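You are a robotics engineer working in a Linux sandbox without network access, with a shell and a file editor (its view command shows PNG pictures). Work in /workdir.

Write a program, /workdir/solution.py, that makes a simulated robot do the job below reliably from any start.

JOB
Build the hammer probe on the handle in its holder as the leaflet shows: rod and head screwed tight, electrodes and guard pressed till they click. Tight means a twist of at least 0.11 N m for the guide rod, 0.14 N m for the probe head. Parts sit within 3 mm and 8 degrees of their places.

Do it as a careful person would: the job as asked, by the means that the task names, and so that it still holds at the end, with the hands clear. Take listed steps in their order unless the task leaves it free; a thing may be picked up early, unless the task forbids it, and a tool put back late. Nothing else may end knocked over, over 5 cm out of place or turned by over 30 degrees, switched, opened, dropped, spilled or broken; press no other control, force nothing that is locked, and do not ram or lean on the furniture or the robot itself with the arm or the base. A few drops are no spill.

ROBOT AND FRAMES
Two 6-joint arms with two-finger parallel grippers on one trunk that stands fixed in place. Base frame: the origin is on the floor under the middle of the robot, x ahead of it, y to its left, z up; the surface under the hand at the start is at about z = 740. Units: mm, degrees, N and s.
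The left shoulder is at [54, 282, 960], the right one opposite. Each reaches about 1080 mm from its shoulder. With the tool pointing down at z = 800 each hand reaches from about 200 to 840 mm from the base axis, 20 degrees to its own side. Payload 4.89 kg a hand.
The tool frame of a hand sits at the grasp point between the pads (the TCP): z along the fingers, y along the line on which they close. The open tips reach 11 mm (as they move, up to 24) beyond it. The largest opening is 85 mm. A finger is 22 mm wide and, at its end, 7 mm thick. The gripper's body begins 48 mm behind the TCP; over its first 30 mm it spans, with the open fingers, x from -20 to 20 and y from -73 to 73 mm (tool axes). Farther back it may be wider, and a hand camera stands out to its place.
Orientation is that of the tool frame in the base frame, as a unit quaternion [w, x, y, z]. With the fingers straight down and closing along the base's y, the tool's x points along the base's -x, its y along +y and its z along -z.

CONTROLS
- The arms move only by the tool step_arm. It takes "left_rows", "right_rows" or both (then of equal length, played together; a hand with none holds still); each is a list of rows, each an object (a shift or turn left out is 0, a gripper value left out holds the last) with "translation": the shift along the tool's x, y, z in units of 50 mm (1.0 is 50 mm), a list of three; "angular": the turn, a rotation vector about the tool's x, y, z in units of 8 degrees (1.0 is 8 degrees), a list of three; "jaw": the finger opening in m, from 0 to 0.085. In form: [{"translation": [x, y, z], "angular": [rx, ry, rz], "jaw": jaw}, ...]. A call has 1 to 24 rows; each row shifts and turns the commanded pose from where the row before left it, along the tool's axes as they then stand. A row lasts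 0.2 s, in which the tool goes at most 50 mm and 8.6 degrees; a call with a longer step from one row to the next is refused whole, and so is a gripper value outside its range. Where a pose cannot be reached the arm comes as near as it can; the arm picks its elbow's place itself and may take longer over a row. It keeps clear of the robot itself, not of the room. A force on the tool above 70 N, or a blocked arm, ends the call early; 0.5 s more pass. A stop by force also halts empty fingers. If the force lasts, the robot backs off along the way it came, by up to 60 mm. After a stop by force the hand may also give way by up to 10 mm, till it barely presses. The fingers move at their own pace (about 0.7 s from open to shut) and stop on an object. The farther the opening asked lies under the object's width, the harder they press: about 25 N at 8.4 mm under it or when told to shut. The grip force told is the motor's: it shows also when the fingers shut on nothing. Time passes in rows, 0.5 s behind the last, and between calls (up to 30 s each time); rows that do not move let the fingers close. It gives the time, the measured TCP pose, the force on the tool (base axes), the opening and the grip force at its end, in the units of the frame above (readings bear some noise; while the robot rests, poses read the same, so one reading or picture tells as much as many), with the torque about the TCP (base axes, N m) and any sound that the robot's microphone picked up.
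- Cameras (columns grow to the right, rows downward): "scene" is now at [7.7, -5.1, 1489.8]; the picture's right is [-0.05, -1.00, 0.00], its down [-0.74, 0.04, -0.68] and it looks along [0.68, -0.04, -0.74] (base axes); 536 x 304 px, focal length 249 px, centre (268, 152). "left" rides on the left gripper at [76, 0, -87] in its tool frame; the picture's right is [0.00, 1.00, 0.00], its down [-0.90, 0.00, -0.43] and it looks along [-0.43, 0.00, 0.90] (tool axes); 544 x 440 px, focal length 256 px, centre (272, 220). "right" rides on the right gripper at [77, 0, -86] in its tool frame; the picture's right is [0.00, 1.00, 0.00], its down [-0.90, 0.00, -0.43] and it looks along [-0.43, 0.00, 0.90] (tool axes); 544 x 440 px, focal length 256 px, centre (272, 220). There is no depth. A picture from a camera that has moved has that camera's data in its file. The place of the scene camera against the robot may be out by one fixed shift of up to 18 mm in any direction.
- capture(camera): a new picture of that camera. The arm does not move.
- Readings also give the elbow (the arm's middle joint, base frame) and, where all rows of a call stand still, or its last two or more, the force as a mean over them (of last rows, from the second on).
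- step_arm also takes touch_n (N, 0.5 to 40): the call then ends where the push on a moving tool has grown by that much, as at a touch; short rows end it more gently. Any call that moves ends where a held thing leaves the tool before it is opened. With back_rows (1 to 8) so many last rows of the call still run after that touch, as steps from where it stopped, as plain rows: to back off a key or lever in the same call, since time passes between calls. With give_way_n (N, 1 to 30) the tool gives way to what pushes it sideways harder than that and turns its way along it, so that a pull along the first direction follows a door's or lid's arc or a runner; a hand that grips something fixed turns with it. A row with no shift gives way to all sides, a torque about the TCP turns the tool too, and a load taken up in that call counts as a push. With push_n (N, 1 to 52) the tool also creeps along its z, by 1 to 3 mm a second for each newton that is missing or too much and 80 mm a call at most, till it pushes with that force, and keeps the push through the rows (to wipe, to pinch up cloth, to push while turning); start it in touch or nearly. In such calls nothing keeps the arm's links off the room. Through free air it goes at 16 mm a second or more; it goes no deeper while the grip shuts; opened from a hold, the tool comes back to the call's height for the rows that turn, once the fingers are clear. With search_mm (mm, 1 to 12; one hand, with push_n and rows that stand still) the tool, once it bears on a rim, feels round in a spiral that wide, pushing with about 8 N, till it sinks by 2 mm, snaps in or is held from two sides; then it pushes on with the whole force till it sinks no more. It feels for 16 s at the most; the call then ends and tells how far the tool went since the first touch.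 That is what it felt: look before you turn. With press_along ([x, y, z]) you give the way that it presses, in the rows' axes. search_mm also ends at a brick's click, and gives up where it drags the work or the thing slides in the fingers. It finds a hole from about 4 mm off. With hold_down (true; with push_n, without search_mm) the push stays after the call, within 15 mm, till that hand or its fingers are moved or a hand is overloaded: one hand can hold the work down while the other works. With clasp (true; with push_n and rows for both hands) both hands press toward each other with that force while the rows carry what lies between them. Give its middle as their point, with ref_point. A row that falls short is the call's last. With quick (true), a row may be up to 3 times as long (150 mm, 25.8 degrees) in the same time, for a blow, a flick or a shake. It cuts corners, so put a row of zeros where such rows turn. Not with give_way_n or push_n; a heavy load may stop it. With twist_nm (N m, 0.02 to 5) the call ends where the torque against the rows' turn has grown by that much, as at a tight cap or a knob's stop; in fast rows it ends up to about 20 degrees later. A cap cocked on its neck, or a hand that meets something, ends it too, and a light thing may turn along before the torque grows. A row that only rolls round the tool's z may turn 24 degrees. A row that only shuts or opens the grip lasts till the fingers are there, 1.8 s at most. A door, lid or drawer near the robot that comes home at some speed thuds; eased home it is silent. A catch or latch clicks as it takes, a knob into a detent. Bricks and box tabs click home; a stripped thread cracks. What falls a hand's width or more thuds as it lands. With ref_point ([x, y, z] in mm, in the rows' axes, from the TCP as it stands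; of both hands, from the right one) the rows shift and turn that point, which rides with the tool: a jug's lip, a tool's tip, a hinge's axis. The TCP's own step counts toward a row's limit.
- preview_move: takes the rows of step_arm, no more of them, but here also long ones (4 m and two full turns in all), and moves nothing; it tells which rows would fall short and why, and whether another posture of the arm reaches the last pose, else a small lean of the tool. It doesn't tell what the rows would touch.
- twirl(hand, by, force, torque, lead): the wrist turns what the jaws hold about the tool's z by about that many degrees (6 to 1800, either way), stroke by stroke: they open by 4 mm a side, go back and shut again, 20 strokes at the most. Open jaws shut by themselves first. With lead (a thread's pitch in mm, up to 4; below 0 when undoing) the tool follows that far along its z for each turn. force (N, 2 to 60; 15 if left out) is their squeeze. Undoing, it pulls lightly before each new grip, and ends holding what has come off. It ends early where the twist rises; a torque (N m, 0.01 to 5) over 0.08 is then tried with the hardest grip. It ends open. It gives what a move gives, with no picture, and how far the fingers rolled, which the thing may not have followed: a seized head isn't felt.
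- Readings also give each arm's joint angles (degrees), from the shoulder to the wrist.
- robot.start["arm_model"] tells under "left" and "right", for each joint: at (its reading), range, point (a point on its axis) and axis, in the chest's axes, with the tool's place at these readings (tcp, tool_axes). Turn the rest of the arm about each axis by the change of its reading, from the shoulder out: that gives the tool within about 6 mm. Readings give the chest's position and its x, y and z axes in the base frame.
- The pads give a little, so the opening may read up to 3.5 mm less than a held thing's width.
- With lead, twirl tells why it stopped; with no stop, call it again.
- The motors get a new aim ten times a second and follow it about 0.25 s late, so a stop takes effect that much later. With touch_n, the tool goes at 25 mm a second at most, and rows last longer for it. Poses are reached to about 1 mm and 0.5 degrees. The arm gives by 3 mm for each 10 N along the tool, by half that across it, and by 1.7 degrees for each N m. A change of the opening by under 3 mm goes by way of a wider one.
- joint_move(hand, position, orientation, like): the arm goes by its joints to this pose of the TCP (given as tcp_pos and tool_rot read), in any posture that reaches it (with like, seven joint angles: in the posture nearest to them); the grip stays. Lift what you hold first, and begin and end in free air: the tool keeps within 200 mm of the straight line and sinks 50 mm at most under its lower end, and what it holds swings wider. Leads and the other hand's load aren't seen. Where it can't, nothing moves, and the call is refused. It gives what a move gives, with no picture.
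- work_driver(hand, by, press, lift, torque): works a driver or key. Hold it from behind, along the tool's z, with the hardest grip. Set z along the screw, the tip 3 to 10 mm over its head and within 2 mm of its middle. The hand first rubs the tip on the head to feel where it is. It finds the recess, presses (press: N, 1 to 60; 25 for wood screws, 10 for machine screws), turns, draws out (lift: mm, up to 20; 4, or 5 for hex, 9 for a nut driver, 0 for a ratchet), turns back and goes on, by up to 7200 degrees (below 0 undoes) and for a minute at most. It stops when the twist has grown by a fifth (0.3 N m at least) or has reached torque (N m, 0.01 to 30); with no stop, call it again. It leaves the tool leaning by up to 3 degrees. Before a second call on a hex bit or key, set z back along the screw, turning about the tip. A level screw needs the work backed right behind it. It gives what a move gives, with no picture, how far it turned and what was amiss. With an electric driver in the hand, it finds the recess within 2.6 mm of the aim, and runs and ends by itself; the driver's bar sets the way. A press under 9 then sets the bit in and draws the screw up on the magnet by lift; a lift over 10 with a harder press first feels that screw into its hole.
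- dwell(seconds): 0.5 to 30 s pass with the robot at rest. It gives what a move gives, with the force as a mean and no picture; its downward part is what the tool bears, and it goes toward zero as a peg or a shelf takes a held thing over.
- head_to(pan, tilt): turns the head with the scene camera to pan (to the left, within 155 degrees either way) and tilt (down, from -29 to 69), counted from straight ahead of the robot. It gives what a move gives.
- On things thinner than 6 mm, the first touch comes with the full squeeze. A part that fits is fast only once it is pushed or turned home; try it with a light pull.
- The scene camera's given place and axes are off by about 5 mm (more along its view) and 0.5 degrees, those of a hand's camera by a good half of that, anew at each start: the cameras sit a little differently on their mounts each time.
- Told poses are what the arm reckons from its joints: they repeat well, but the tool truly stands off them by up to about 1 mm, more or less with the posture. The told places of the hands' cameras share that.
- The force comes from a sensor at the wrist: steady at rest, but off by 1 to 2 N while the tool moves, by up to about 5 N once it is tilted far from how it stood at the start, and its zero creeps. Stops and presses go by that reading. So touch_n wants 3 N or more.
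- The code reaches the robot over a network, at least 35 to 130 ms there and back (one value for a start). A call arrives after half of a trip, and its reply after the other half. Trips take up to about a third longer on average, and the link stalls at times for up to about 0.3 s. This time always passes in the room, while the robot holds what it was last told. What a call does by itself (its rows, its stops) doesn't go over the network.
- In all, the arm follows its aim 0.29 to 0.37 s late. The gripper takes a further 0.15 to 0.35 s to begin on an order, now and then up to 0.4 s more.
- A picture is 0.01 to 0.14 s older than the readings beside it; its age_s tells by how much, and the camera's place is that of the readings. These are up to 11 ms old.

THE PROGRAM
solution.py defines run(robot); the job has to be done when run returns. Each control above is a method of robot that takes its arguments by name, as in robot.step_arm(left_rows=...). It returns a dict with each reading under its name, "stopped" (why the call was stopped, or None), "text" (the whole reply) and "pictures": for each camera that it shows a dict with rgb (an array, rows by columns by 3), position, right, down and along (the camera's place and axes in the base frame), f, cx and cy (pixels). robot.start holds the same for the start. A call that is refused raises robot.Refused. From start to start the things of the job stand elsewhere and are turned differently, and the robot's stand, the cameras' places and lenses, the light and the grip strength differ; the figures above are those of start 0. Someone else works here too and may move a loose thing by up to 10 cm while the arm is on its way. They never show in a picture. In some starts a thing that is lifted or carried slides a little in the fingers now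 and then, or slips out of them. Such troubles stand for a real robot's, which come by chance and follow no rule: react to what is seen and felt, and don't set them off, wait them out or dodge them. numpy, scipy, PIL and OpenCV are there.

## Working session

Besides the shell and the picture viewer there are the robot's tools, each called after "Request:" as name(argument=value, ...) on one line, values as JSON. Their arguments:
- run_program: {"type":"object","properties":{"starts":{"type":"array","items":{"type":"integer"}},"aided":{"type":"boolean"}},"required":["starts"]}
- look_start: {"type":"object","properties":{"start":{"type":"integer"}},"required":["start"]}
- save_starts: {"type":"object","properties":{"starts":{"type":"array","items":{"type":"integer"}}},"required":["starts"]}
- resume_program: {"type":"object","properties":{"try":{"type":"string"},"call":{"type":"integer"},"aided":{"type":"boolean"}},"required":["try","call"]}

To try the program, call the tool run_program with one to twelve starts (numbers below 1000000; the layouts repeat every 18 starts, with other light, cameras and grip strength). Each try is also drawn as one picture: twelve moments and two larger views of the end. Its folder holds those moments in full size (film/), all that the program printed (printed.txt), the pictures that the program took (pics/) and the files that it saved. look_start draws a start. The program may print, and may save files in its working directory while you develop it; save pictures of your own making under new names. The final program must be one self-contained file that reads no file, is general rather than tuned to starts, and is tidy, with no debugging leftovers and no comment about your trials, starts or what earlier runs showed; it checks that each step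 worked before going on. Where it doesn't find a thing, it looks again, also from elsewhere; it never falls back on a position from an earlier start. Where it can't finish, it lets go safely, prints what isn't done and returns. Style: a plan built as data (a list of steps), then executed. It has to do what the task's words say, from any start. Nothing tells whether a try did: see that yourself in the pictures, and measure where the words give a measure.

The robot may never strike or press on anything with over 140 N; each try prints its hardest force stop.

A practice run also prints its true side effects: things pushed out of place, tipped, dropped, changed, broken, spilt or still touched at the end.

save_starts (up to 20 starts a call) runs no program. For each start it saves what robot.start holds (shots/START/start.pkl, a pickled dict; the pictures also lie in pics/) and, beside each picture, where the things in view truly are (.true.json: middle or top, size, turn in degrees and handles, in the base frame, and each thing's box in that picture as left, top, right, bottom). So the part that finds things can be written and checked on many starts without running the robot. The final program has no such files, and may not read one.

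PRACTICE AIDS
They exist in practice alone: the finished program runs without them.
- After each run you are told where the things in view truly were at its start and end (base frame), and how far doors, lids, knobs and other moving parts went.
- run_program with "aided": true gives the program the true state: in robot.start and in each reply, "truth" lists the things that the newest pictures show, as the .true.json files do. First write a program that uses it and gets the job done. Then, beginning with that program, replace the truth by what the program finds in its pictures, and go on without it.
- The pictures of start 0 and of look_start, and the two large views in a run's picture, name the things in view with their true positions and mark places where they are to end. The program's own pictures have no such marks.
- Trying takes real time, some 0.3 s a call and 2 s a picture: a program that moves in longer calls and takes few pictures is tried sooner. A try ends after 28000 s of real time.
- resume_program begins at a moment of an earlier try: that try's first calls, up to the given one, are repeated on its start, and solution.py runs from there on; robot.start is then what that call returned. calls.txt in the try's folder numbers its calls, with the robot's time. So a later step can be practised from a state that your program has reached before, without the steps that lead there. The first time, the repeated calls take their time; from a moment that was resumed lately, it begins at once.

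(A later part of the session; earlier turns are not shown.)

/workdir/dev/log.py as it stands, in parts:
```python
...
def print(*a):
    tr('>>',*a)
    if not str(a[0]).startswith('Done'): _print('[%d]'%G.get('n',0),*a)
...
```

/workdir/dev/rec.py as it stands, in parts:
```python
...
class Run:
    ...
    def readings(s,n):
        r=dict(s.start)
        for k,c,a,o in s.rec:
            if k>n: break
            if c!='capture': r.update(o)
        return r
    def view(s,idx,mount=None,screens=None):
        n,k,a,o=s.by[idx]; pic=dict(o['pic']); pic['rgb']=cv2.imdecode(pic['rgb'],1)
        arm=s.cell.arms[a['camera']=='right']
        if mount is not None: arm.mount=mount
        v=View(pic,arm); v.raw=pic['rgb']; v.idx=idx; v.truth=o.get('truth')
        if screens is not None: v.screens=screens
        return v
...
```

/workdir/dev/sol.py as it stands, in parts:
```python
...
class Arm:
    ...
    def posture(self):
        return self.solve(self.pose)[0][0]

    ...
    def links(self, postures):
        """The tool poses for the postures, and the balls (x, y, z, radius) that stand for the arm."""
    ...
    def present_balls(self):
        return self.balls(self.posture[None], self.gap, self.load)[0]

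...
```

Request:
run_program(starts=[124,125,126,128,129,130,132,134], aided=true)

```text
start 124: the program ran to its end; ended at 1125 s after 606 calls; force stops 0; side effects: none; picture: runs/034_start124/film.png
truly, at the start (base frame, mm): rubber buffer middle [667.0, -143.0, 755.0], turned -155.0 degrees; rubber buffer middle [879.0, -38.0, 746.0], turned 93.0 degrees; slide weight middle [513.0, 168.0, 780.0], turned 154.0 degrees; guide rod middle [589.0, 143.0, 771.0], turned 0.0 degrees; probe head middle [842.0, 15.0, 763.0], turned 100.0 degrees; electrode middle [615.0, -110.0, 771.0], turned -55.0 degrees; electrode middle [696.0, -217.0, 771.0], turned -46.0 degrees; electrode guard middle [840.0, -302.0, 777.0], turned -7.0 degrees; folded teal t-shirt middle [623.0, -458.0, 771.0], turned -89.0 degrees; folded teal t-shirt middle [616.0, -453.0, 750.0], turned -91.0 degrees; yellow t-shirt middle [843.0, -445.0, 769.0], its own corners (two of the hem, then the upper outer ends) [[892.0, -465.0, 742.0], [826.0, -460.0, 741.0], [758.0, -466.0, 741.0], [909.0, -407.0, 741.0]], the middle of its top edge [789.0, -430.0, 762.0], 20% lying open; probe handle middle [710.0, -20.0, 788.0], turned -90.0 degrees; hammer probe parts board middle [680.0, -20.0, 761.0], turned -90.0 degrees; red long-sleeved top middle [750.0, 398.0, 768.0], its own corners (two of the hem, then the upper outer ends) [[763.0, 314.0, 744.0], [719.0, 323.0, 741.0], [677.0, 402.0, 755.0], [748.0, 458.0, 755.0]], the middle of its top edge [669.0, 419.0, 753.0], 15% lying open
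truly, at the end (base frame, mm): rubber buffer middle [709.0, -21.0, 846.0], turned -138.0 degrees; rubber buffer middle [709.0, -21.0, 920.0], turned 164.0 degrees; slide weight middle [709.0, -21.0, 883.0], turned 138.0 degrees; guide rod middle [709.0, -20.0, 884.0], turned 71.0 degrees; probe head middle [709.0, -20.0, 954.0], turned -16.0 degrees; electrode middle [721.0, -24.0, 982.0], turned -56.0 degrees; electrode middle [697.0, -17.0, 982.0], turned -74.0 degrees; electrode guard middle [709.0, -20.0, 983.0], turned 23.0 degrees; folded teal t-shirt middle [623.0, -458.0, 771.0], turned -89.0 degrees; folded teal t-shirt middle [616.0, -453.0, 750.0], turned -91.0 degrees; red long-sleeved top middle [750.0, 398.0, 768.0], its own corners (two of the hem, then the upper outer ends) [[763.0, 314.0, 744.0], [719.0, 323.0, 741.0], [677.0, 402.0, 755.0], [748.0, 458.0, 755.0]], the middle of its top edge [669.0, 419.0, 753.0], 15% lying open
[236] FAULT buffer [ 214. -233.   41.]
[238] Setback (slide the second buffer onto the rod): dropped on purpose
[459] FAULT electrode [ 241. -170.   73.]
[461] Setback (press the second electrode into the head): dropped on purpose
[488] Setback (press the second electrode into the head): the electrode slipped out of the right hand
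[531] Setback (press the second electrode into the head): the electrode has shifted in the hand
sim 1125 real 1853 cpu 113 calls 606

start 125: the program ran to its end; ended at 1114 s after 609 calls; force stops 0; side effects: none; picture: runs/034_start125/film.png
truly, at the start (base frame, mm): rubber buffer middle [604.0, 20.0, 755.0], turned -118.0 degrees; rubber buffer middle [503.0, -34.0, 752.0], turned -95.0 degrees; slide weight middle [648.0, 343.0, 780.0], turned -147.0 degrees; guide rod middle [589.0, 293.0, 771.0], turned 0.0 degrees; probe head middle [789.0, 74.0, 763.0], turned 45.0 degrees; electrode middle [841.0, -29.0, 771.0], turned 57.0 degrees; electrode middle [493.0, 211.0, 762.0], turned -28.0 degrees; electrode guard middle [673.0, 204.0, 777.0], turned 30.0 degrees; folded teal t-shirt middle [623.0, -308.0, 771.0], turned -89.0 degrees; folded teal t-shirt middle [617.0, -303.0, 750.0], turned -91.0 degrees; probe handle middle [710.0, 130.0, 788.0], turned -90.0 degrees; hammer probe parts board middle [680.0, 130.0, 761.0], turned -90.0 degrees
truly, at the end (base frame, mm): rubber buffer middle [709.0, 129.0, 920.0], turned -106.0 degrees; slide weight middle [709.0, 130.0, 883.0], turned -161.0 degrees; guide rod middle [710.0, 129.0, 884.0], turned 87.0 degrees; probe head middle [710.0, 129.0, 954.0], turned 12.0 degrees; electrode guard middle [710.0, 129.0, 983.0], turned 26.0 degrees; folded teal t-shirt middle [623.0, -308.0, 771.0], turned -89.0 degrees; folded teal t-shirt middle [617.0, -303.0, 750.0], turned -91.0 degrees; red long-sleeved top middle [750.0, 548.0, 768.0], its own corners (two of the hem, then the upper outer ends) [[763.0, 464.0, 744.0], [719.0, 473.0, 741.0], [677.0, 552.0, 755.0], [748.0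, 608.0, 755.0]], the middle of its top edge [669.0, 569.0, 753.0], 15% lying open; probe handle middle [710.0, 129.0, 788.0], turned -93.0 degrees; hammer probe parts board middle [680.0, 130.0, 761.0], turned -90.0 degrees
[168] Setback (slide the first buffer onto the rod): the buffer slipped out of the left hand
[360] FAULT probe head [219. 157.  46.]
[362] Setback (screw the probe head onto the rod): dropped on purpose
sim 1114 real 1956 cpu 102 calls 609

start 126: the program ran to its end; ended at 1320 s after 651 calls; force stops 0; side effects: none; picture: runs/034_start126/film.png
truly, at the start (base frame, mm): rubber buffer middle [520.0, 53.0, 755.0], turned -22.0 degrees; rubber buffer middle [744.0, -243.0, 755.0], turned -27.0 degrees; slide weight middle [783.0, 93.0, 780.0], turned 144.0 degrees; guide rod middle [589.0, 193.0, 771.0], turned 0.0 degrees; probe head middle [763.0, 162.0, 763.0], turned 96.0 degrees; electrode middle [800.0, 27.0, 771.0], turned 33.0 degrees; electrode middle [588.0, -78.0, 771.0], turned 41.0 degrees; electrode guard middle [864.0, 56.0, 774.0], turned -30.0 degrees; probe handle middle [710.0, 30.0, 788.0], turned -90.0 degrees; hammer probe parts board middle [680.0, 30.0, 761.0], turned -90.0 degrees; folded teal t-shirt middle [623.0, -408.0, 771.0], turned -89.0 degrees; folded teal t-shirt middle [617.0, -403.0, 750.0], turned -91.0 degrees; red long-sleeved top middle [750.0, 448.0, 768.0], its own corners (two of the hem, then the upper outer ends) [[763.0, 364.0, 744.0], [719.0, 373.0, 741.0], [677.0, 452.0, 755.0], [748.0, 508.0, 755.0]], the middle of its top edge [669.0, 469.0, 753.0], 15% lying open
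truly, at the end (base frame, mm): rubber buffer middle [711.0, 30.0, 846.0], turned -33.0 degrees; rubber buffer middle [711.0, 29.0, 920.0], turned -65.0 degrees; slide weight middle [711.0, 30.0, 883.0], turned 144.0 degrees; guide rod middle [711.0, 30.0, 884.0], turned 72.0 degrees; probe head middle [711.0, 30.0, 954.0], turned -119.0 degrees; electrode guard middle [711.0, 30.0, 983.0], turned -74.0 degrees; folded teal t-shirt middle [623.0, -408.0, 771.0], turned -89.0 degrees; folded teal t-shirt middle [617.0, -403.0, 750.0], turned -91.0 degrees; red long-sleeved top middle [750.0, 448.0, 768.0], its own corners (two of the hem, then the upper outer ends) [[763.0, 364.0, 744.0], [719.0, 373.0, 741.0], [677.0, 452.0, 755.0], [748.0, 508.0, 755.0]], the middle of its top edge [669.0, 469.0, 753.0], 15% lying open; yellow t-shirt middle [843.0, -395.0, 769.0], its own corners (two of the hem, then the upper outer ends) [[892.0, -415.0, 742.0], [826.0, -410.0, 741.0], [758.0, -416.0, 741.0], [909.0, -357.0, 741.0]], the middle of its top edge [789.0, -380.0, 762.0], 20% lying open
[267] FAULT buffer [204. -85.  30.]
[269] Setback (slide the second buffer onto the rod): dropped on purpose
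[329] FAULT probe head [185. 242.  58.]
[331] Setback (screw the probe head onto the rod): dropped on purpose
[369] Setback (screw the probe head onto the rod): there was no room to get at the probe head
[417] Setback (screw the probe head onto the rod): the probe head is nowhere to be seen
sim 1320 real 2338 cpu 299 calls 651

start 128: the program ran to its end; ended at 1086 s after 570 calls; force stops 0; side effects: none; picture: runs/034_start128/film.png
truly, at the start (base frame, mm): rubber buffer middle [682.0, 262.0, 755.0], turned 149.0 degrees; rubber buffer middle [836.0, -27.0, 755.0], turned 33.0 degrees; slide weight middle [598.0, 37.0, 780.0], turned 86.0 degrees; guide rod middle [589.0, 243.0, 771.0], turned 0.0 degrees; probe head middle [740.0, -97.0, 763.0], turned -4.0 degrees; electrode middle [556.0, -114.0, 771.0], turned 146.0 degrees; electrode middle [569.0, -56.0, 771.0], turned 111.0 degrees; electrode guard middle [498.0, -112.0, 775.0], turned 82.0 degrees; folded teal t-shirt middle [623.0, -358.0, 771.0], turned -89.0 degrees; folded teal t-shirt middle [617.0, -353.0, 750.0], turned -91.0 degrees; probe handle middle [710.0, 80.0, 788.0], turned -90.0 degrees; red long-sleeved top middle [750.0, 498.0, 768.0], its own corners (two of the hem, then the upper outer ends) [[763.0, 414.0, 744.0], [719.0, 423.0, 741.0], [677.0, 502.0, 755.0], [748.0, 558.0, 755.0]], the middle of its top edge [669.0, 519.0, 753.0], 15% lying open; hammer probe parts board middle [680.0, 80.0, 761.0], turned -90.0 degrees; yellow t-shirt middle [843.0, -345.0, 769.0], its own corners (two of the hem, then the upper outer ends) [[892.0, -365.0, 742.0], [826.0, -360.0, 741.0], [758.0, -366.0, 741.0], [909.0, -307.0, 741.0]], the middle of its top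 edge [789.0, -330.0, 762.0], 20% lying open
truly, at the end (base frame, mm): rubber buffer middle [710.0, 79.0, 920.0], turned 92.0 degrees; slide weight middle [709.0, 79.0, 883.0], turned 84.0 degrees; guide rod middle [710.0, 80.0, 884.0], turned 83.0 degrees; probe head middle [710.0, 79.0, 954.0], turned -137.0 degrees; electrode guard middle [710.0, 79.0, 983.0], turned 80.0 degrees; folded teal t-shirt middle [623.0, -358.0, 771.0], turned -89.0 degrees; folded teal t-shirt middle [617.0, -353.0, 750.0], turned -91.0 degrees; red long-sleeved top middle [750.0, 498.0, 768.0], its own corners (two of the hem, then the upper outer ends) [[763.0, 414.0, 744.0], [719.0, 423.0, 741.0], [677.0, 502.0, 755.0], [748.0, 558.0, 755.0]], the middle of its top edge [669.0, 519.0, 753.0], 15% lying open; yellow t-shirt middle [843.0, -345.0, 769.0], its own corners (two of the hem, then the upper outer ends) [[892.0, -365.0, 742.0], [826.0, -360.0, 741.0], [758.0, -366.0, 741.0], [909.0, -307.0, 741.0]], the middle of its top edge [789.0, -330.0, 762.0], 20% lying open; probe handle middle [710.0, 80.0, 788.0], turned -93.0 degrees
[288] FAULT buffer [188. 271.  60.]
[290] Setback (slide the second buffer onto the rod): dropped on purpose
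[351] FAULT probe head [ 232. -215.   60.]
[353] Setback (screw the probe head onto the rod): dropped on purpose
sim 1086 real 1976 cpu 97 calls 570

start 129: the program ran to its end; ended at 1104 s after 587 calls; force stops 0; side effects: none; picture: runs/034_start129/film.png
truly, at the start (base frame, mm): rubber buffer middle [672.0, -22.0, 755.0], turned -80.0 degrees; rubber buffer middle [846.0, 23.0, 755.0], turned -104.0 degrees; slide weight middle [729.0, 170.0, 780.0], turned 110.0 degrees; guide rod middle [589.0, 43.0, 771.0], turned 0.0 degrees; probe head middle [885.0, -207.0, 754.0], turned 131.0 degrees; electrode middle [726.0, -420.0, 771.0], turned 103.0 degrees; electrode middle [792.0, -151.0, 771.0], turned -33.0 degrees; electrode guard middle [612.0, -158.0, 777.0], turned 145.0 degrees; red long-sleeved top middle [750.0, 298.0, 768.0], its own corners (two of the hem, then the upper outer ends) [[763.0, 214.0, 744.0], [719.0, 223.0, 741.0], [677.0, 302.0, 755.0], [748.0, 358.0, 755.0]], the middle of its top edge [669.0, 319.0, 753.0], 15% lying open; probe handle middle [710.0, -120.0, 788.0], turned -90.0 degrees; hammer probe parts board middle [680.0, -120.0, 761.0], turned -90.0 degrees; folded teal t-shirt middle [623.0, -558.0, 771.0], turned -89.0 degrees; folded teal t-shirt middle [616.0, -553.0, 750.0], turned -91.0 degrees
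truly, at the end (base frame, mm): rubber buffer middle [711.0, -121.0, 846.0], turned -93.0 degrees; rubber buffer middle [711.0, -121.0, 920.0], turned -121.0 degrees; slide weight middle [711.0, -121.0, 883.0], turned 137.0 degrees; guide rod middle [711.0, -120.0, 884.0], turned 69.0 degrees; probe head middle [711.0, -120.0, 954.0], turned -63.0 degrees; electrode middle [705.0, -109.0, 982.0], turned 134.0 degrees; electrode middle [716.0, -132.0, 982.0], turned -34.0 degrees; electrode guard middle [711.0, -120.0, 983.0], turned 142.0 degrees; folded teal t-shirt middle [623.0, -558.0, 771.0], turned -89.0 degrees; folded teal t-shirt middle [616.0, -553.0, 750.0], turned -91.0 degrees; red long-sleeved top middle [750.0, 298.0, 768.0], its own corners (two of the hem, then the upper outer ends) [[763.0, 214.0, 744.0], [719.0, 223.0, 741.0], [677.0, 302.0, 755.0], [748.0, 358.0, 755.0]], the middle of its top edge [669.0, 319.0, 753.0], 15% lying open; probe handle middle [711.0, -120.0, 788.0], turned -90.0 degrees; hammer probe parts board middle [680.0, -120.0, 761.0], turned -90.0 degrees
[237] Setback (slide the weight onto the rod): the slide weight slipped out of the left hand
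[271] FAULT slide weight [185. 173.  83.]
[273] Setback (slide the weight onto the rod): dropped on purpose
[378] FAULT probe head [ 191. -218.   44.]
[380] Setback (screw the probe head onto the rod): dropped on purpose
sim 1104 real 1887 cpu 116 calls 587

start 130: the program ran to its end; ended at 1301 s after 699 calls; force stops 0; side effects: none; picture: runs/034_start130/film.png
truly, at the start (base frame, mm): rubber buffer middle [567.0, -153.0, 755.0], turned -44.0 degrees; rubber buffer middle [792.0, -43.0, 755.0], turned 40.0 degrees; slide weight middle [679.0, 124.0, 780.0], turned 50.0 degrees; guide rod middle [589.0, 143.0, 771.0], turned 0.0 degrees; probe head middle [823.0, 149.0, 763.0], turned 100.0 degrees; electrode middle [779.0, -140.0, 771.0], turned 110.0 degrees; electrode middle [692.0, -167.0, 771.0], turned 46.0 degrees; electrode guard middle [583.0, -46.0, 777.0], turned -36.0 degrees; folded teal t-shirt middle [623.0, -458.0, 771.0], turned -89.0 degrees; folded teal t-shirt middle [616.0, -453.0, 750.0], turned -91.0 degrees; yellow t-shirt middle [843.0, -445.0, 769.0], its own corners (two of the hem, then the upper outer ends) [[892.0, -465.0, 742.0], [826.0, -460.0, 741.0], [758.0, -466.0, 741.0], [909.0, -407.0, 741.0]], the middle of its top edge [789.0, -430.0, 762.0], 20% lying open; red long-sleeved top middle [750.0, 398.0, 768.0], its own corners (two of the hem, then the upper outer ends) [[763.0, 314.0, 744.0], [719.0, 323.0, 741.0], [677.0, 402.0, 755.0], [748.0, 458.0, 755.0]], the middle of its top edge [669.0, 419.0, 753.0], 15% lying open; probe handle middle [710.0, -20.0, 788.0], turned -90.0 degrees; hammer probe parts board middle [680.0, -20.0, 761.0], turned -90.0 degrees
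truly, at the end (base frame, mm): rubber buffer middle [710.0, -20.0, 846.0], turned 24.0 degrees; slide weight middle [710.0, -20.0, 883.0], turned 17.0 degrees; guide rod middle [710.0, -20.0, 884.0], turned 68.0 degrees; probe head middle [710.0, -20.0, 954.0], turned -163.0 degrees; electrode guard middle [951.0, -92.0, 765.0], turned -11.0 degrees; folded teal t-shirt middle [623.0, -458.0, 771.0], turned -89.0 degrees; folded teal t-shirt middle [616.0, -453.0, 750.0], turned -91.0 degrees; red long-sleeved top middle [750.0, 398.0, 768.0], its own corners (two of the hem, then the upper outer ends) [[763.0, 314.0, 744.0], [719.0, 323.0, 741.0], [677.0, 402.0, 755.0], [748.0, 458.0, 755.0]], the middle of its top edge [669.0, 419.0, 753.0], 15% lying open
[196] Setback (slide the weight onto the rod): the slide weight slipped out of the left hand
[423] FAULT electrode [ 182. -244.   41.]
[425] Setback (press the second electrode into the head): dropped on purpose
[485] FAULT guard [ 236. -166.   79.]
[487] Setback (press the guard onto the head): dropped on purpose
[506] Setback (press the guard onto the head): there was no room to get at the guard
[531] Setback (press the guard onto the head): there was no room to get at the guard
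[555] Setback (press the guard onto the head): there was no room to get at the guard
[579] Setback (press the guard onto the head): there was no room to get at the guard
[603] Setback (press the guard onto the head): there was no room to get at the guard
[626] Setback (press the guard onto the head): there was no room to get at the guard
[649] Setback (press the guard onto the head): there was no room to get at the guard
[674] Setback (press the guard onto the head): there was no room to get at the guard
[698] Setback (press the guard onto the head): there was no room to get at the guard
[699] Not done: press the guard onto the head
sim 1301 real 2152 cpu 173 calls 699

start 132: the program ran to its end; ended at 1429 s after 730 calls; force stops 0; side effects: none; picture: runs/034_start132/film.png
truly, at the start (base frame, mm): rubber buffer middle [642.0, -18.0, 755.0], turned -163.0 degrees; rubber buffer middle [802.0, 6.0, 755.0], turned -173.0 degrees; slide weight middle [801.0, 265.0, 780.0], turned 150.0 degrees; guide rod middle [589.0, 243.0, 771.0], turned 0.0 degrees; probe head middle [533.0, 1.0, 763.0], turned 83.0 degrees; electrode middle [584.0, 92.0, 771.0], turned 94.0 degrees; electrode middle [810.0, -202.0, 771.0], turned 43.0 degrees; electrode guard middle [630.0, 66.0, 777.0], turned -94.0 degrees; probe handle middle [710.0, 80.0, 788.0], turned -90.0 degrees; hammer probe parts board middle [680.0, 80.0, 761.0], turned -90.0 degrees; folded teal t-shirt middle [623.0, -358.0, 771.0], turned -89.0 degrees; folded teal t-shirt middle [617.0, -353.0, 750.0], turned -91.0 degrees
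truly, at the end (base frame, mm): rubber buffer middle [711.0, 78.0, 920.0], turned -164.0 degrees; slide weight middle [711.0, 78.0, 883.0], turned 105.0 degrees; guide rod middle [711.0, 78.0, 884.0], turned 87.0 degrees; probe head middle [711.0, 78.0, 954.0], turned 91.0 degrees; electrode guard middle [711.0, 78.0, 983.0], turned -92.0 degrees; folded teal t-shirt middle [623.0, -358.0, 771.0], turned -89.0 degrees; folded teal t-shirt middle [617.0, -353.0, 750.0], turned -91.0 degrees; red long-sleeved top middle [750.0, 498.0, 768.0], its own corners (two of the hem, then the upper outer ends) [[763.0, 414.0, 744.0], [719.0, 423.0, 741.0], [677.0, 502.0, 755.0], [748.0, 558.0, 755.0]], the middle of its top edge [669.0, 519.0, 753.0], 15% lying open; yellow t-shirt middle [843.0, -345.0, 769.0], its own corners (two of the hem, then the upper outer ends) [[892.0, -365.0, 742.0], [826.0, -360.0, 741.0], [758.0, -366.0, 741.0], [909.0, -307.0, 741.0]], the middle of its top edge [789.0, -330.0, 762.0], 20% lying open
[200] Setback (slide the weight onto the rod): the slide weight slipped out of the left hand
[252] Setback (slide the weight onto the rod): the slide weight has shifted in the hand
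[298] Setback (slide the weight onto the rod): the slide weight has shifted in the hand
[313] Setback (slide the weight onto the rod): the left arm was stopped: stopped in row 16 (left hand): the arm was blocked (forearm on something outside); the commanded pose is now the measured one
[425] FAULT probe head [ 192. -137.   54.]
[427] Setback (screw the probe head onto the rod): dropped on purpose
[588] Setback (press the second electrode into the head): the electrode slipped out of the right hand
[640] Setback (press the second electrode into the head): the electrode is not fast in its place
[673] Setback (press the second electrode into the head): the electrode has to be put on anew
sim 1429 real 2261 cpu 194 calls 730

start 134: the program ran to its end; ended at 1104 s after 575 calls; force stops 0; side effects: none; picture: runs/034_start134/film.png
truly, at the start (base frame, mm): rubber buffer middle [708.0, 155.0, 755.0], turned 78.0 degrees; rubber buffer middle [675.0, -352.0, 755.0], turned -41.0 degrees; slide weight middle [822.0, 161.0, 780.0], turned -56.0 degrees; guide rod middle [639.0, 93.0, 771.0], turned 0.0 degrees; probe head middle [542.0, -150.0, 760.0], turned -102.0 degrees; electrode middle [799.0, -160.0, 771.0], turned 123.0 degrees; electrode middle [657.0, -166.0, 771.0], turned 65.0 degrees; electrode guard middle [666.0, -25.0, 777.0], turned 14.0 degrees; folded teal t-shirt middle [673.0, -508.0, 771.0], turned -89.0 degrees; folded teal t-shirt middle [666.0, -503.0, 750.0], turned -91.0 degrees; probe handle middle [760.0, -70.0, 788.0], turned -90.0 degrees; red long-sleeved top middle [800.0, 348.0, 768.0], its own corners (two of the hem, then the upper outer ends) [[813.0, 264.0, 744.0], [769.0, 273.0, 741.0], [727.0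, 352.0, 755.0], [798.0, 408.0, 755.0]], the middle of its top edge [719.0, 369.0, 753.0], 15% lying open; hammer probe parts board middle [730.0, -70.0, 761.0], turned -90.0 degrees
truly, at the end (base frame, mm): rubber buffer middle [760.0, -70.0, 920.0], turned -10.0 degrees; slide weight middle [760.0, -70.0, 883.0], turned 15.0 degrees; probe head middle [760.0, -70.0, 954.0], turned 29.0 degrees; electrode middle [771.0, -64.0, 982.0], turned 123.0 degrees; electrode middle [749.0, -76.0, 982.0], turned 17.0 degrees; electrode guard middle [760.0, -70.0, 983.0], turned 13.0 degrees; folded teal t-shirt middle [673.0, -508.0, 771.0], turned -89.0 degrees; folded teal t-shirt middle [666.0, -503.0, 750.0], turned -91.0 degrees; red long-sleeved top middle [800.0, 348.0, 768.0], its own corners (two of the hem, then the upper outer ends) [[813.0, 264.0, 744.0], [769.0, 273.0, 741.0], [727.0, 352.0, 755.0], [798.0, 408.0, 755.0]], the middle of its top edge [719.0, 369.0, 753.0], 15% lying open
[206] FAULT slide weight [188. 107.  84.]
[208] Setback (slide the weight onto the rod): dropped on purpose
[227] Setback (slide the weight onto the rod): there was no room to get at the slide weight
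[358] FAULT probe head [ 187. -119.   47.]
[360] Setback (screw the probe head onto the rod): dropped on purpose
sim 1104 real 1854 cpu 127 calls 575
```

```bash
cd /workdir && awk '$1>=196 && $1<=318' runs/034_start132/trace.txt | grep -v -E '^\S+ \S+ +(l|r) [0-9]|refine (sight|conf)' | cut -c1-140 | head -70; awk '$1>=308 && $1<=316' runs/034_start132/trace.txt | grep -E '^\S+ \S+ +(l|r) [0-9]' | cut -c1-170; cat > dev/q.py <<'EOF'
from rec import *
R=Run('034','132')
for n in (312,313):
    o=R.by[n][3]; print(n,o['left_joint angles'],o['left_elbow'],o['left_tcp_pos'],o['left_tool_rot'],'right',o['right_tcp_pos'])
    c=R.cell; c.readings.update(o); a=c.arms[0]; print(a.posture.round(0)); B=a.present_balls()[-20:]; print(B.round(0).tolist())
EOF
dev/py dev/q.py
```

```text
199 386 leaflet [280.3, -49.6, -9.0]
200 390 >> Setback (slide the weight onto the rod): the slide weight slipped out of the left hand
200 390 stand_back 
200 390 let_go 
203 396 ===== slide the weight onto the rod
203 396 examine 
207 401 refine examine slide weight [205, 207] merit 0.07 err[60.0, -262.4, 210.9] tilt 13/90 yaw -136/-102.0
207 401 survey 
220 419 found guard [629.5, 65.6, 776.8] err[-0.5, -0.4, -0.2] tilt 0/0 yaw 0/-94.0
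220 419 found probe head [532.1, 0.6, 763.0] err[-0.9, -0.4, 0.0] tilt 1/0 yaw 84/83.0
220 419 found buffer [641.1, -18.6, 755.0] err[-68.9, -98.6, -91.0] tilt 6/0 yaw 0/177.0
220 419 found electrode [809.0, -203.7, 772.4] err[-1.0, -0.7, 1.4] tilt 2/0 yaw 0/42.0
220 419 found electrode [583.5, 91.4, 771.6] err[-226.5, 294.4, 0.6] tilt 2/0 yaw 0/42.0
220 419 missing ['slide weight']
234 456 found guard [629.1, 65.3, 777.0] err[-0.9, -0.7, -0.0] tilt 0/0 yaw 0/-94.0
234 456 found probe head [532.1, 0.2, 763.7] err[-0.9, -0.8, 0.7] tilt 1/0 yaw 83/83.0
234 456 found buffer [641.1, -18.7, 755.3] err[-68.9, -98.7, -90.7] tilt 5/0 yaw 0/177.0
234 456 found slide weight [642.1, 349.8, 766.4] err[-0.9, 0.8, -0.6] tilt 92/90 yaw -16/-102.0
234 456 found electrode [808.6, -203.5, 772.7] err[-1.4, -0.5, 1.7] tilt 4/0 yaw 0/42.0
234 456 found electrode [583.3, 90.7, 772.4] err[-0.7, -1.3, 1.4] tilt 2/0 yaw 0/94.0
234 456 missing []
234 456 inspect 
239 484 best_fit slide weight [237, 239] merit 0.34 err[-0.7, 0.8, 0.5] tilt 90/90 yaw -29/-102.0
239 484 best_fit slide weight [237, 239] merit 0.34 err[-0.7, 0.8, 0.5] tilt 90/90 yaw -9/-102.0
239 484 take ('left', 'slide weight', 45, 90, np.int64(0), 9)
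248 502 watch 
252 507 >> Setback (slide the weight onto the rod): the slide weight has shifted in the hand
252 507 stand_back 
255 515 set_down 
259 526 let_go 
262 534 ===== slide the weight onto the rod
262 534 examine 
266 540 refine examine slide weight [264, 266] merit 0.06 err[0.4, -127.5, 201.4] tilt 1/90 yaw -0/120.0
266 540 survey 
279 558 found guard [629.2, 65.4, 777.1] err[-0.8, -0.6, 0.1] tilt 0/0 yaw 0/-94.0
279 558 found probe head [532.0, 0.1, 763.9] err[-1.0, -0.9, 0.9] tilt 1/0 yaw 83/83.0
279 558 found buffer [640.9, -18.6, 755.2] err[-69.1, -98.6, -90.8] tilt 3/0 yaw 0/177.0
279 558 found slide weight [709.9, 205.4, 765.1] err[-1.1, 0.4, -0.9] tilt 91/90 yaw -160/120.0
279 558 found electrode [808.9, -203.5, 772.4] err[-1.1, -0.5, 1.4] tilt 3/0 yaw 0/42.0
279 558 found electrode [583.3, 90.9, 772.5] err[-226.7, 293.9, 1.5] tilt 2/0 yaw 0/42.0
279 558 missing []
279 558 inspect 
284 586 best_fit slide weight [282, 284] merit 0.31 err[-0.9, 1.0, 1.2] tilt 89/90 yaw 26/120.0
284 586 best_fit slide weight [282, 284] merit 0.31 err[-0.9, 1.0, 1.2] tilt 89/90 yaw 23/120.0
284 586 take ('left', 'slide weight', 45, 90, np.int64(0), 9)
294 604 watch 
298 609 >> Setback (slide the weight onto the rod): the slide weight has shifted in the hand
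298 609 stand_back 
301 616 ===== slide the weight onto the rod
302 618 watch 
313 639 >> Setback (slide the weight onto the rod): the left arm was stopped: stopped in row 16 (left hand): the arm was blocked (forearm on
313 639 stand_back 
315 644 set_down 
310 629    r 15   p [479.7, -378.7, 1031.1] F [0.5, 0.2, 0.5] Tz -0.01 oF [0.0, 0.1, -0.4] 0.04 gap 39.9 0.0 
311 631    l 5   p [696.9, 81.9, 1002.4] F [0.1, 0.0, -0.5] Tz 0.05 oF [-0.1, 0.3, 0.7] -0.01 gap 34.9 21.7 
312 635    l 14 {'touch_n': 4}  p [697.5, 81.3, 975.9] F [-0.3, 0.2, -0.7] Tz 0.0 oF [-0.1, 0.0, 0.5] 0.0 gap 34.9 21.3 
313 639    l 16 {'touch_n': 5}  p [697.6, 80.2, 934.5] F [0.4, -0.3, -1.8] Tz 0.05 oF [-0.7, 0.0, 0.0] 0.01 gap 34.9 26.9 stopped in row 16 (left hand): the arm was block
314 641    l 5 {'touch_n': 12}  p [698.0, 80.0, 941.8] F [0.5, -0.6, -1.4] Tz 0.08 oF [-0.5, 0.0, 0.6] 0.01 gap 34.9 26.5 
315 644    l 11   p [698.4, 79.9, 1027.5] F [-0.5, 0.1, -1.3] Tz 0.01 oF [-0.2, -0.4, 0.6] 0.01 gap 34.9 26.8 
316 647    l 11   p [781.1, 137.4, 1011.1] F [1.8, 0.6, -1.8] Tz -0.02 oF [0.2, 0.2, 1.0] 0.01 gap 34.9 27.1 
312 [25.6, 51.2, 0.0, 102.7, 244.5, 115.4, 0.9] [356.2, 270.2, 1226.1] [697.5, 81.3, 975.9] [0.71, -0.006, 0.704, -0.007] right [479.8, -378.6, 1031.1]
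[-26.  51. 103. -91.  26.   1.]
[[359.0, 277.0, 1226.0, 52.0], [378.0, 267.0, 1182.0, 52.0], [398.0, 258.0, 1138.0, 52.0], [417.0, 249.0, 1094.0, 52.0], [437.0, 239.0, 1050.0, 52.0], [456.0, 230.0, 1006.0, 52.0], [476.0, 221.0, 962.0, 52.0], [495.0, 211.0, 918.0, 52.0], [514.0, 202.0, 874.0, 52.0], [523.0, 220.0, 874.0, 47.0], [504.0, 181.0, 874.0, 47.0], [485.0, 142.0, 874.0, 47.0], [467.0, 102.0, 874.0, 47.0], [448.0, 63.0, 874.0, 47.0], [457.0, 81.0, 854.0, 47.0], [456.0, 81.0, 901.0, 47.0], [456.0, 82.0, 947.0, 47.0], [455.0, 82.0, 994.0, 47.0], [431.0, 82.0, 974.0, 47.0], [456.0, 82.0, 974.0, 47.0]]
313 [25.8, 57.0, 0.0, 100.5, 248.9, 115.7, 0.7] [377.9, 258.9, 1191.0] [697.6, 80.2, 934.5] [0.715, -0.008, 0.699, -0.009] right [479.8, -378.6, 1031.1]
[-26.  57. 101. -91.  26.   1.]
[[381.0, 265.0, 1191.0, 52.0], [398.0, 257.0, 1146.0, 52.0], [415.0, 249.0, 1101.0, 52.0], [432.0, 241.0, 1055.0, 52.0], [449.0, 233.0, 1010.0, 52.0], [466.0, 224.0, 965.0, 52.0], [482.0, 216.0, 920.0, 52.0], [499.0, 208.0, 874.0, 52.0], [516.0, 200.0, 829.0, 52.0], [525.0, 218.0, 829.0, 47.0], [506.0, 179.0, 829.0, 47.0], [487.0, 140.0, 829.0, 47.0], [468.0, 101.0, 829.0, 47.0], [449.0, 61.0, 829.0, 47.0], [458.0, 79.0, 809.0, 47.0], [457.0, 80.0, 856.0, 47.0], [456.0, 80.0, 902.0, 47.0], [455.0, 81.0, 949.0, 47.0], [431.0, 81.0, 928.0, 47.0], [456.0, 80.0, 929.0, 47.0]]
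```

```bash
cd /workdir && ls runs/034_start132/film | tr '\n' ' '; cat > dev/q.py <<'EOF'
from rec import *
R=Run('034','132')
print(R.by[313][3]['stopped']); print(R.by[313][3]['text'][-420:])
print([(n,a['camera']) for n,k,a,o in R.rec if k=='capture' and 296<n<340])
ims=[R.view(n).raw[...,::-1] for n,k,a,o in R.rec if k=='capture' and 302<n<310][:2]+[R.view(n).raw[...,::-1] for n,k,a,o in R.rec if k=='capture' and 266<n<280][:2]
cv2.imwrite('/tmp/m.png',np.vstack([np.hstack(ims[:2]),np.hstack(ims[2:])]))
# how low has the forearm's end been in all recorded runs?
import glob,re
out=[]
for d in glob.glob('/workdir/runs/0[23]*_start*/rec.pkl'):
    run,st=re.findall(r'(\d+)_start(\d+)',d)[0]
    if int(run)<24: continue
    try: Q=Run(run,st)
    except Exception as e: continue
    c=Q.cell
    for n,k,a,o in Q.rec:
        if k!='step_arm': continue
        if 'blocked' in (o['stopped'] or ''): print(run,st,n,o['stopped'][:110])
        c.readings.update(o); arm=c.arms['right_rows' in a]
        e=arm.links(arm.posture[None])[1][0][14]
        if e[2]<880: out.append((round(e[2]),run,st,n,arm.name,e[:2].round().tolist()))
print(sorted(out)[:14])
EOF
timeout 500 dev/py dev/q.py
```

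```text
00_0s.png 01_36s.png 02_107s.png 03_155s.png 04_229s.png 05_319s.png 06_506s.png 07_719s.png 08_862s.png 09_1013s.png 10_1249s.png 11_1429s.png stopped in row 16 (left hand): the arm was blocked (forearm on something outside); the commanded pose is now the measured one
ow a turn about the tool's z of: [170.0, -170.0]
the left forearm leant on something, up to 77 N
chest position: [0.2, 0.2, 959.9]
chest axes: [[1.0, 0.0, -0.0001], [0.0, 1.0, 0.0], [0.0001, 0.0, 1.0]]
head pan, tilt: [0.7, 47.6]
hardest press of base, trunk or arm so far: 75 N
stops so far: 1
stopped in row 16 (left hand): the arm was blocked (forearm on something outside); the commanded pose is now the measured one
[(297, 'left'), (298, 'right'), (305, 'left'), (306, 'right'), (308, 'left'), (309, 'right'), (324, 'left'), (326, 'left'), (328, 'left'), (330, 'left'), (332, 'left'), (335, 'right'), (337, 'right'), (339, 'right')]
034 132 313 stopped in row 16 (left hand): the arm was blocked (forearm on something outside); the commanded pose is now t
[(813, '029', '100', 436, 'right', [393.0, -190.0]), (813, '029', '100', 437, 'right', [393.0, -190.0]), (817, '034', '129', 319, 'left', [571.0, -43.0]), (818, '034', '129', 320, 'left', [571.0, -44.0]), (820, '026', '65', 513, 'right', [554.0, -83.0]), (820, '026', '65', 514, 'right', [554.0, -83.0]), (823, '027', '80', 484, 'right', [601.0, -149.0]), (823, '027', '80', 485, 'right', [601.0, -149.0]), (826, '029', '100', 435, 'right', [392.0, -187.0]), (827, '034', '129', 318, 'left', [570.0, -42.0]), (828, '024', '53', 290, 'left', [498.0, 253.0]), (829, '034', '132', 313, 'left', [516.0, 200.0]), (830, '024', '53', 291, 'left', [497.0, 254.0]), (833, '024', '53', 289, 'left', [497.0, 256.0])]
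```

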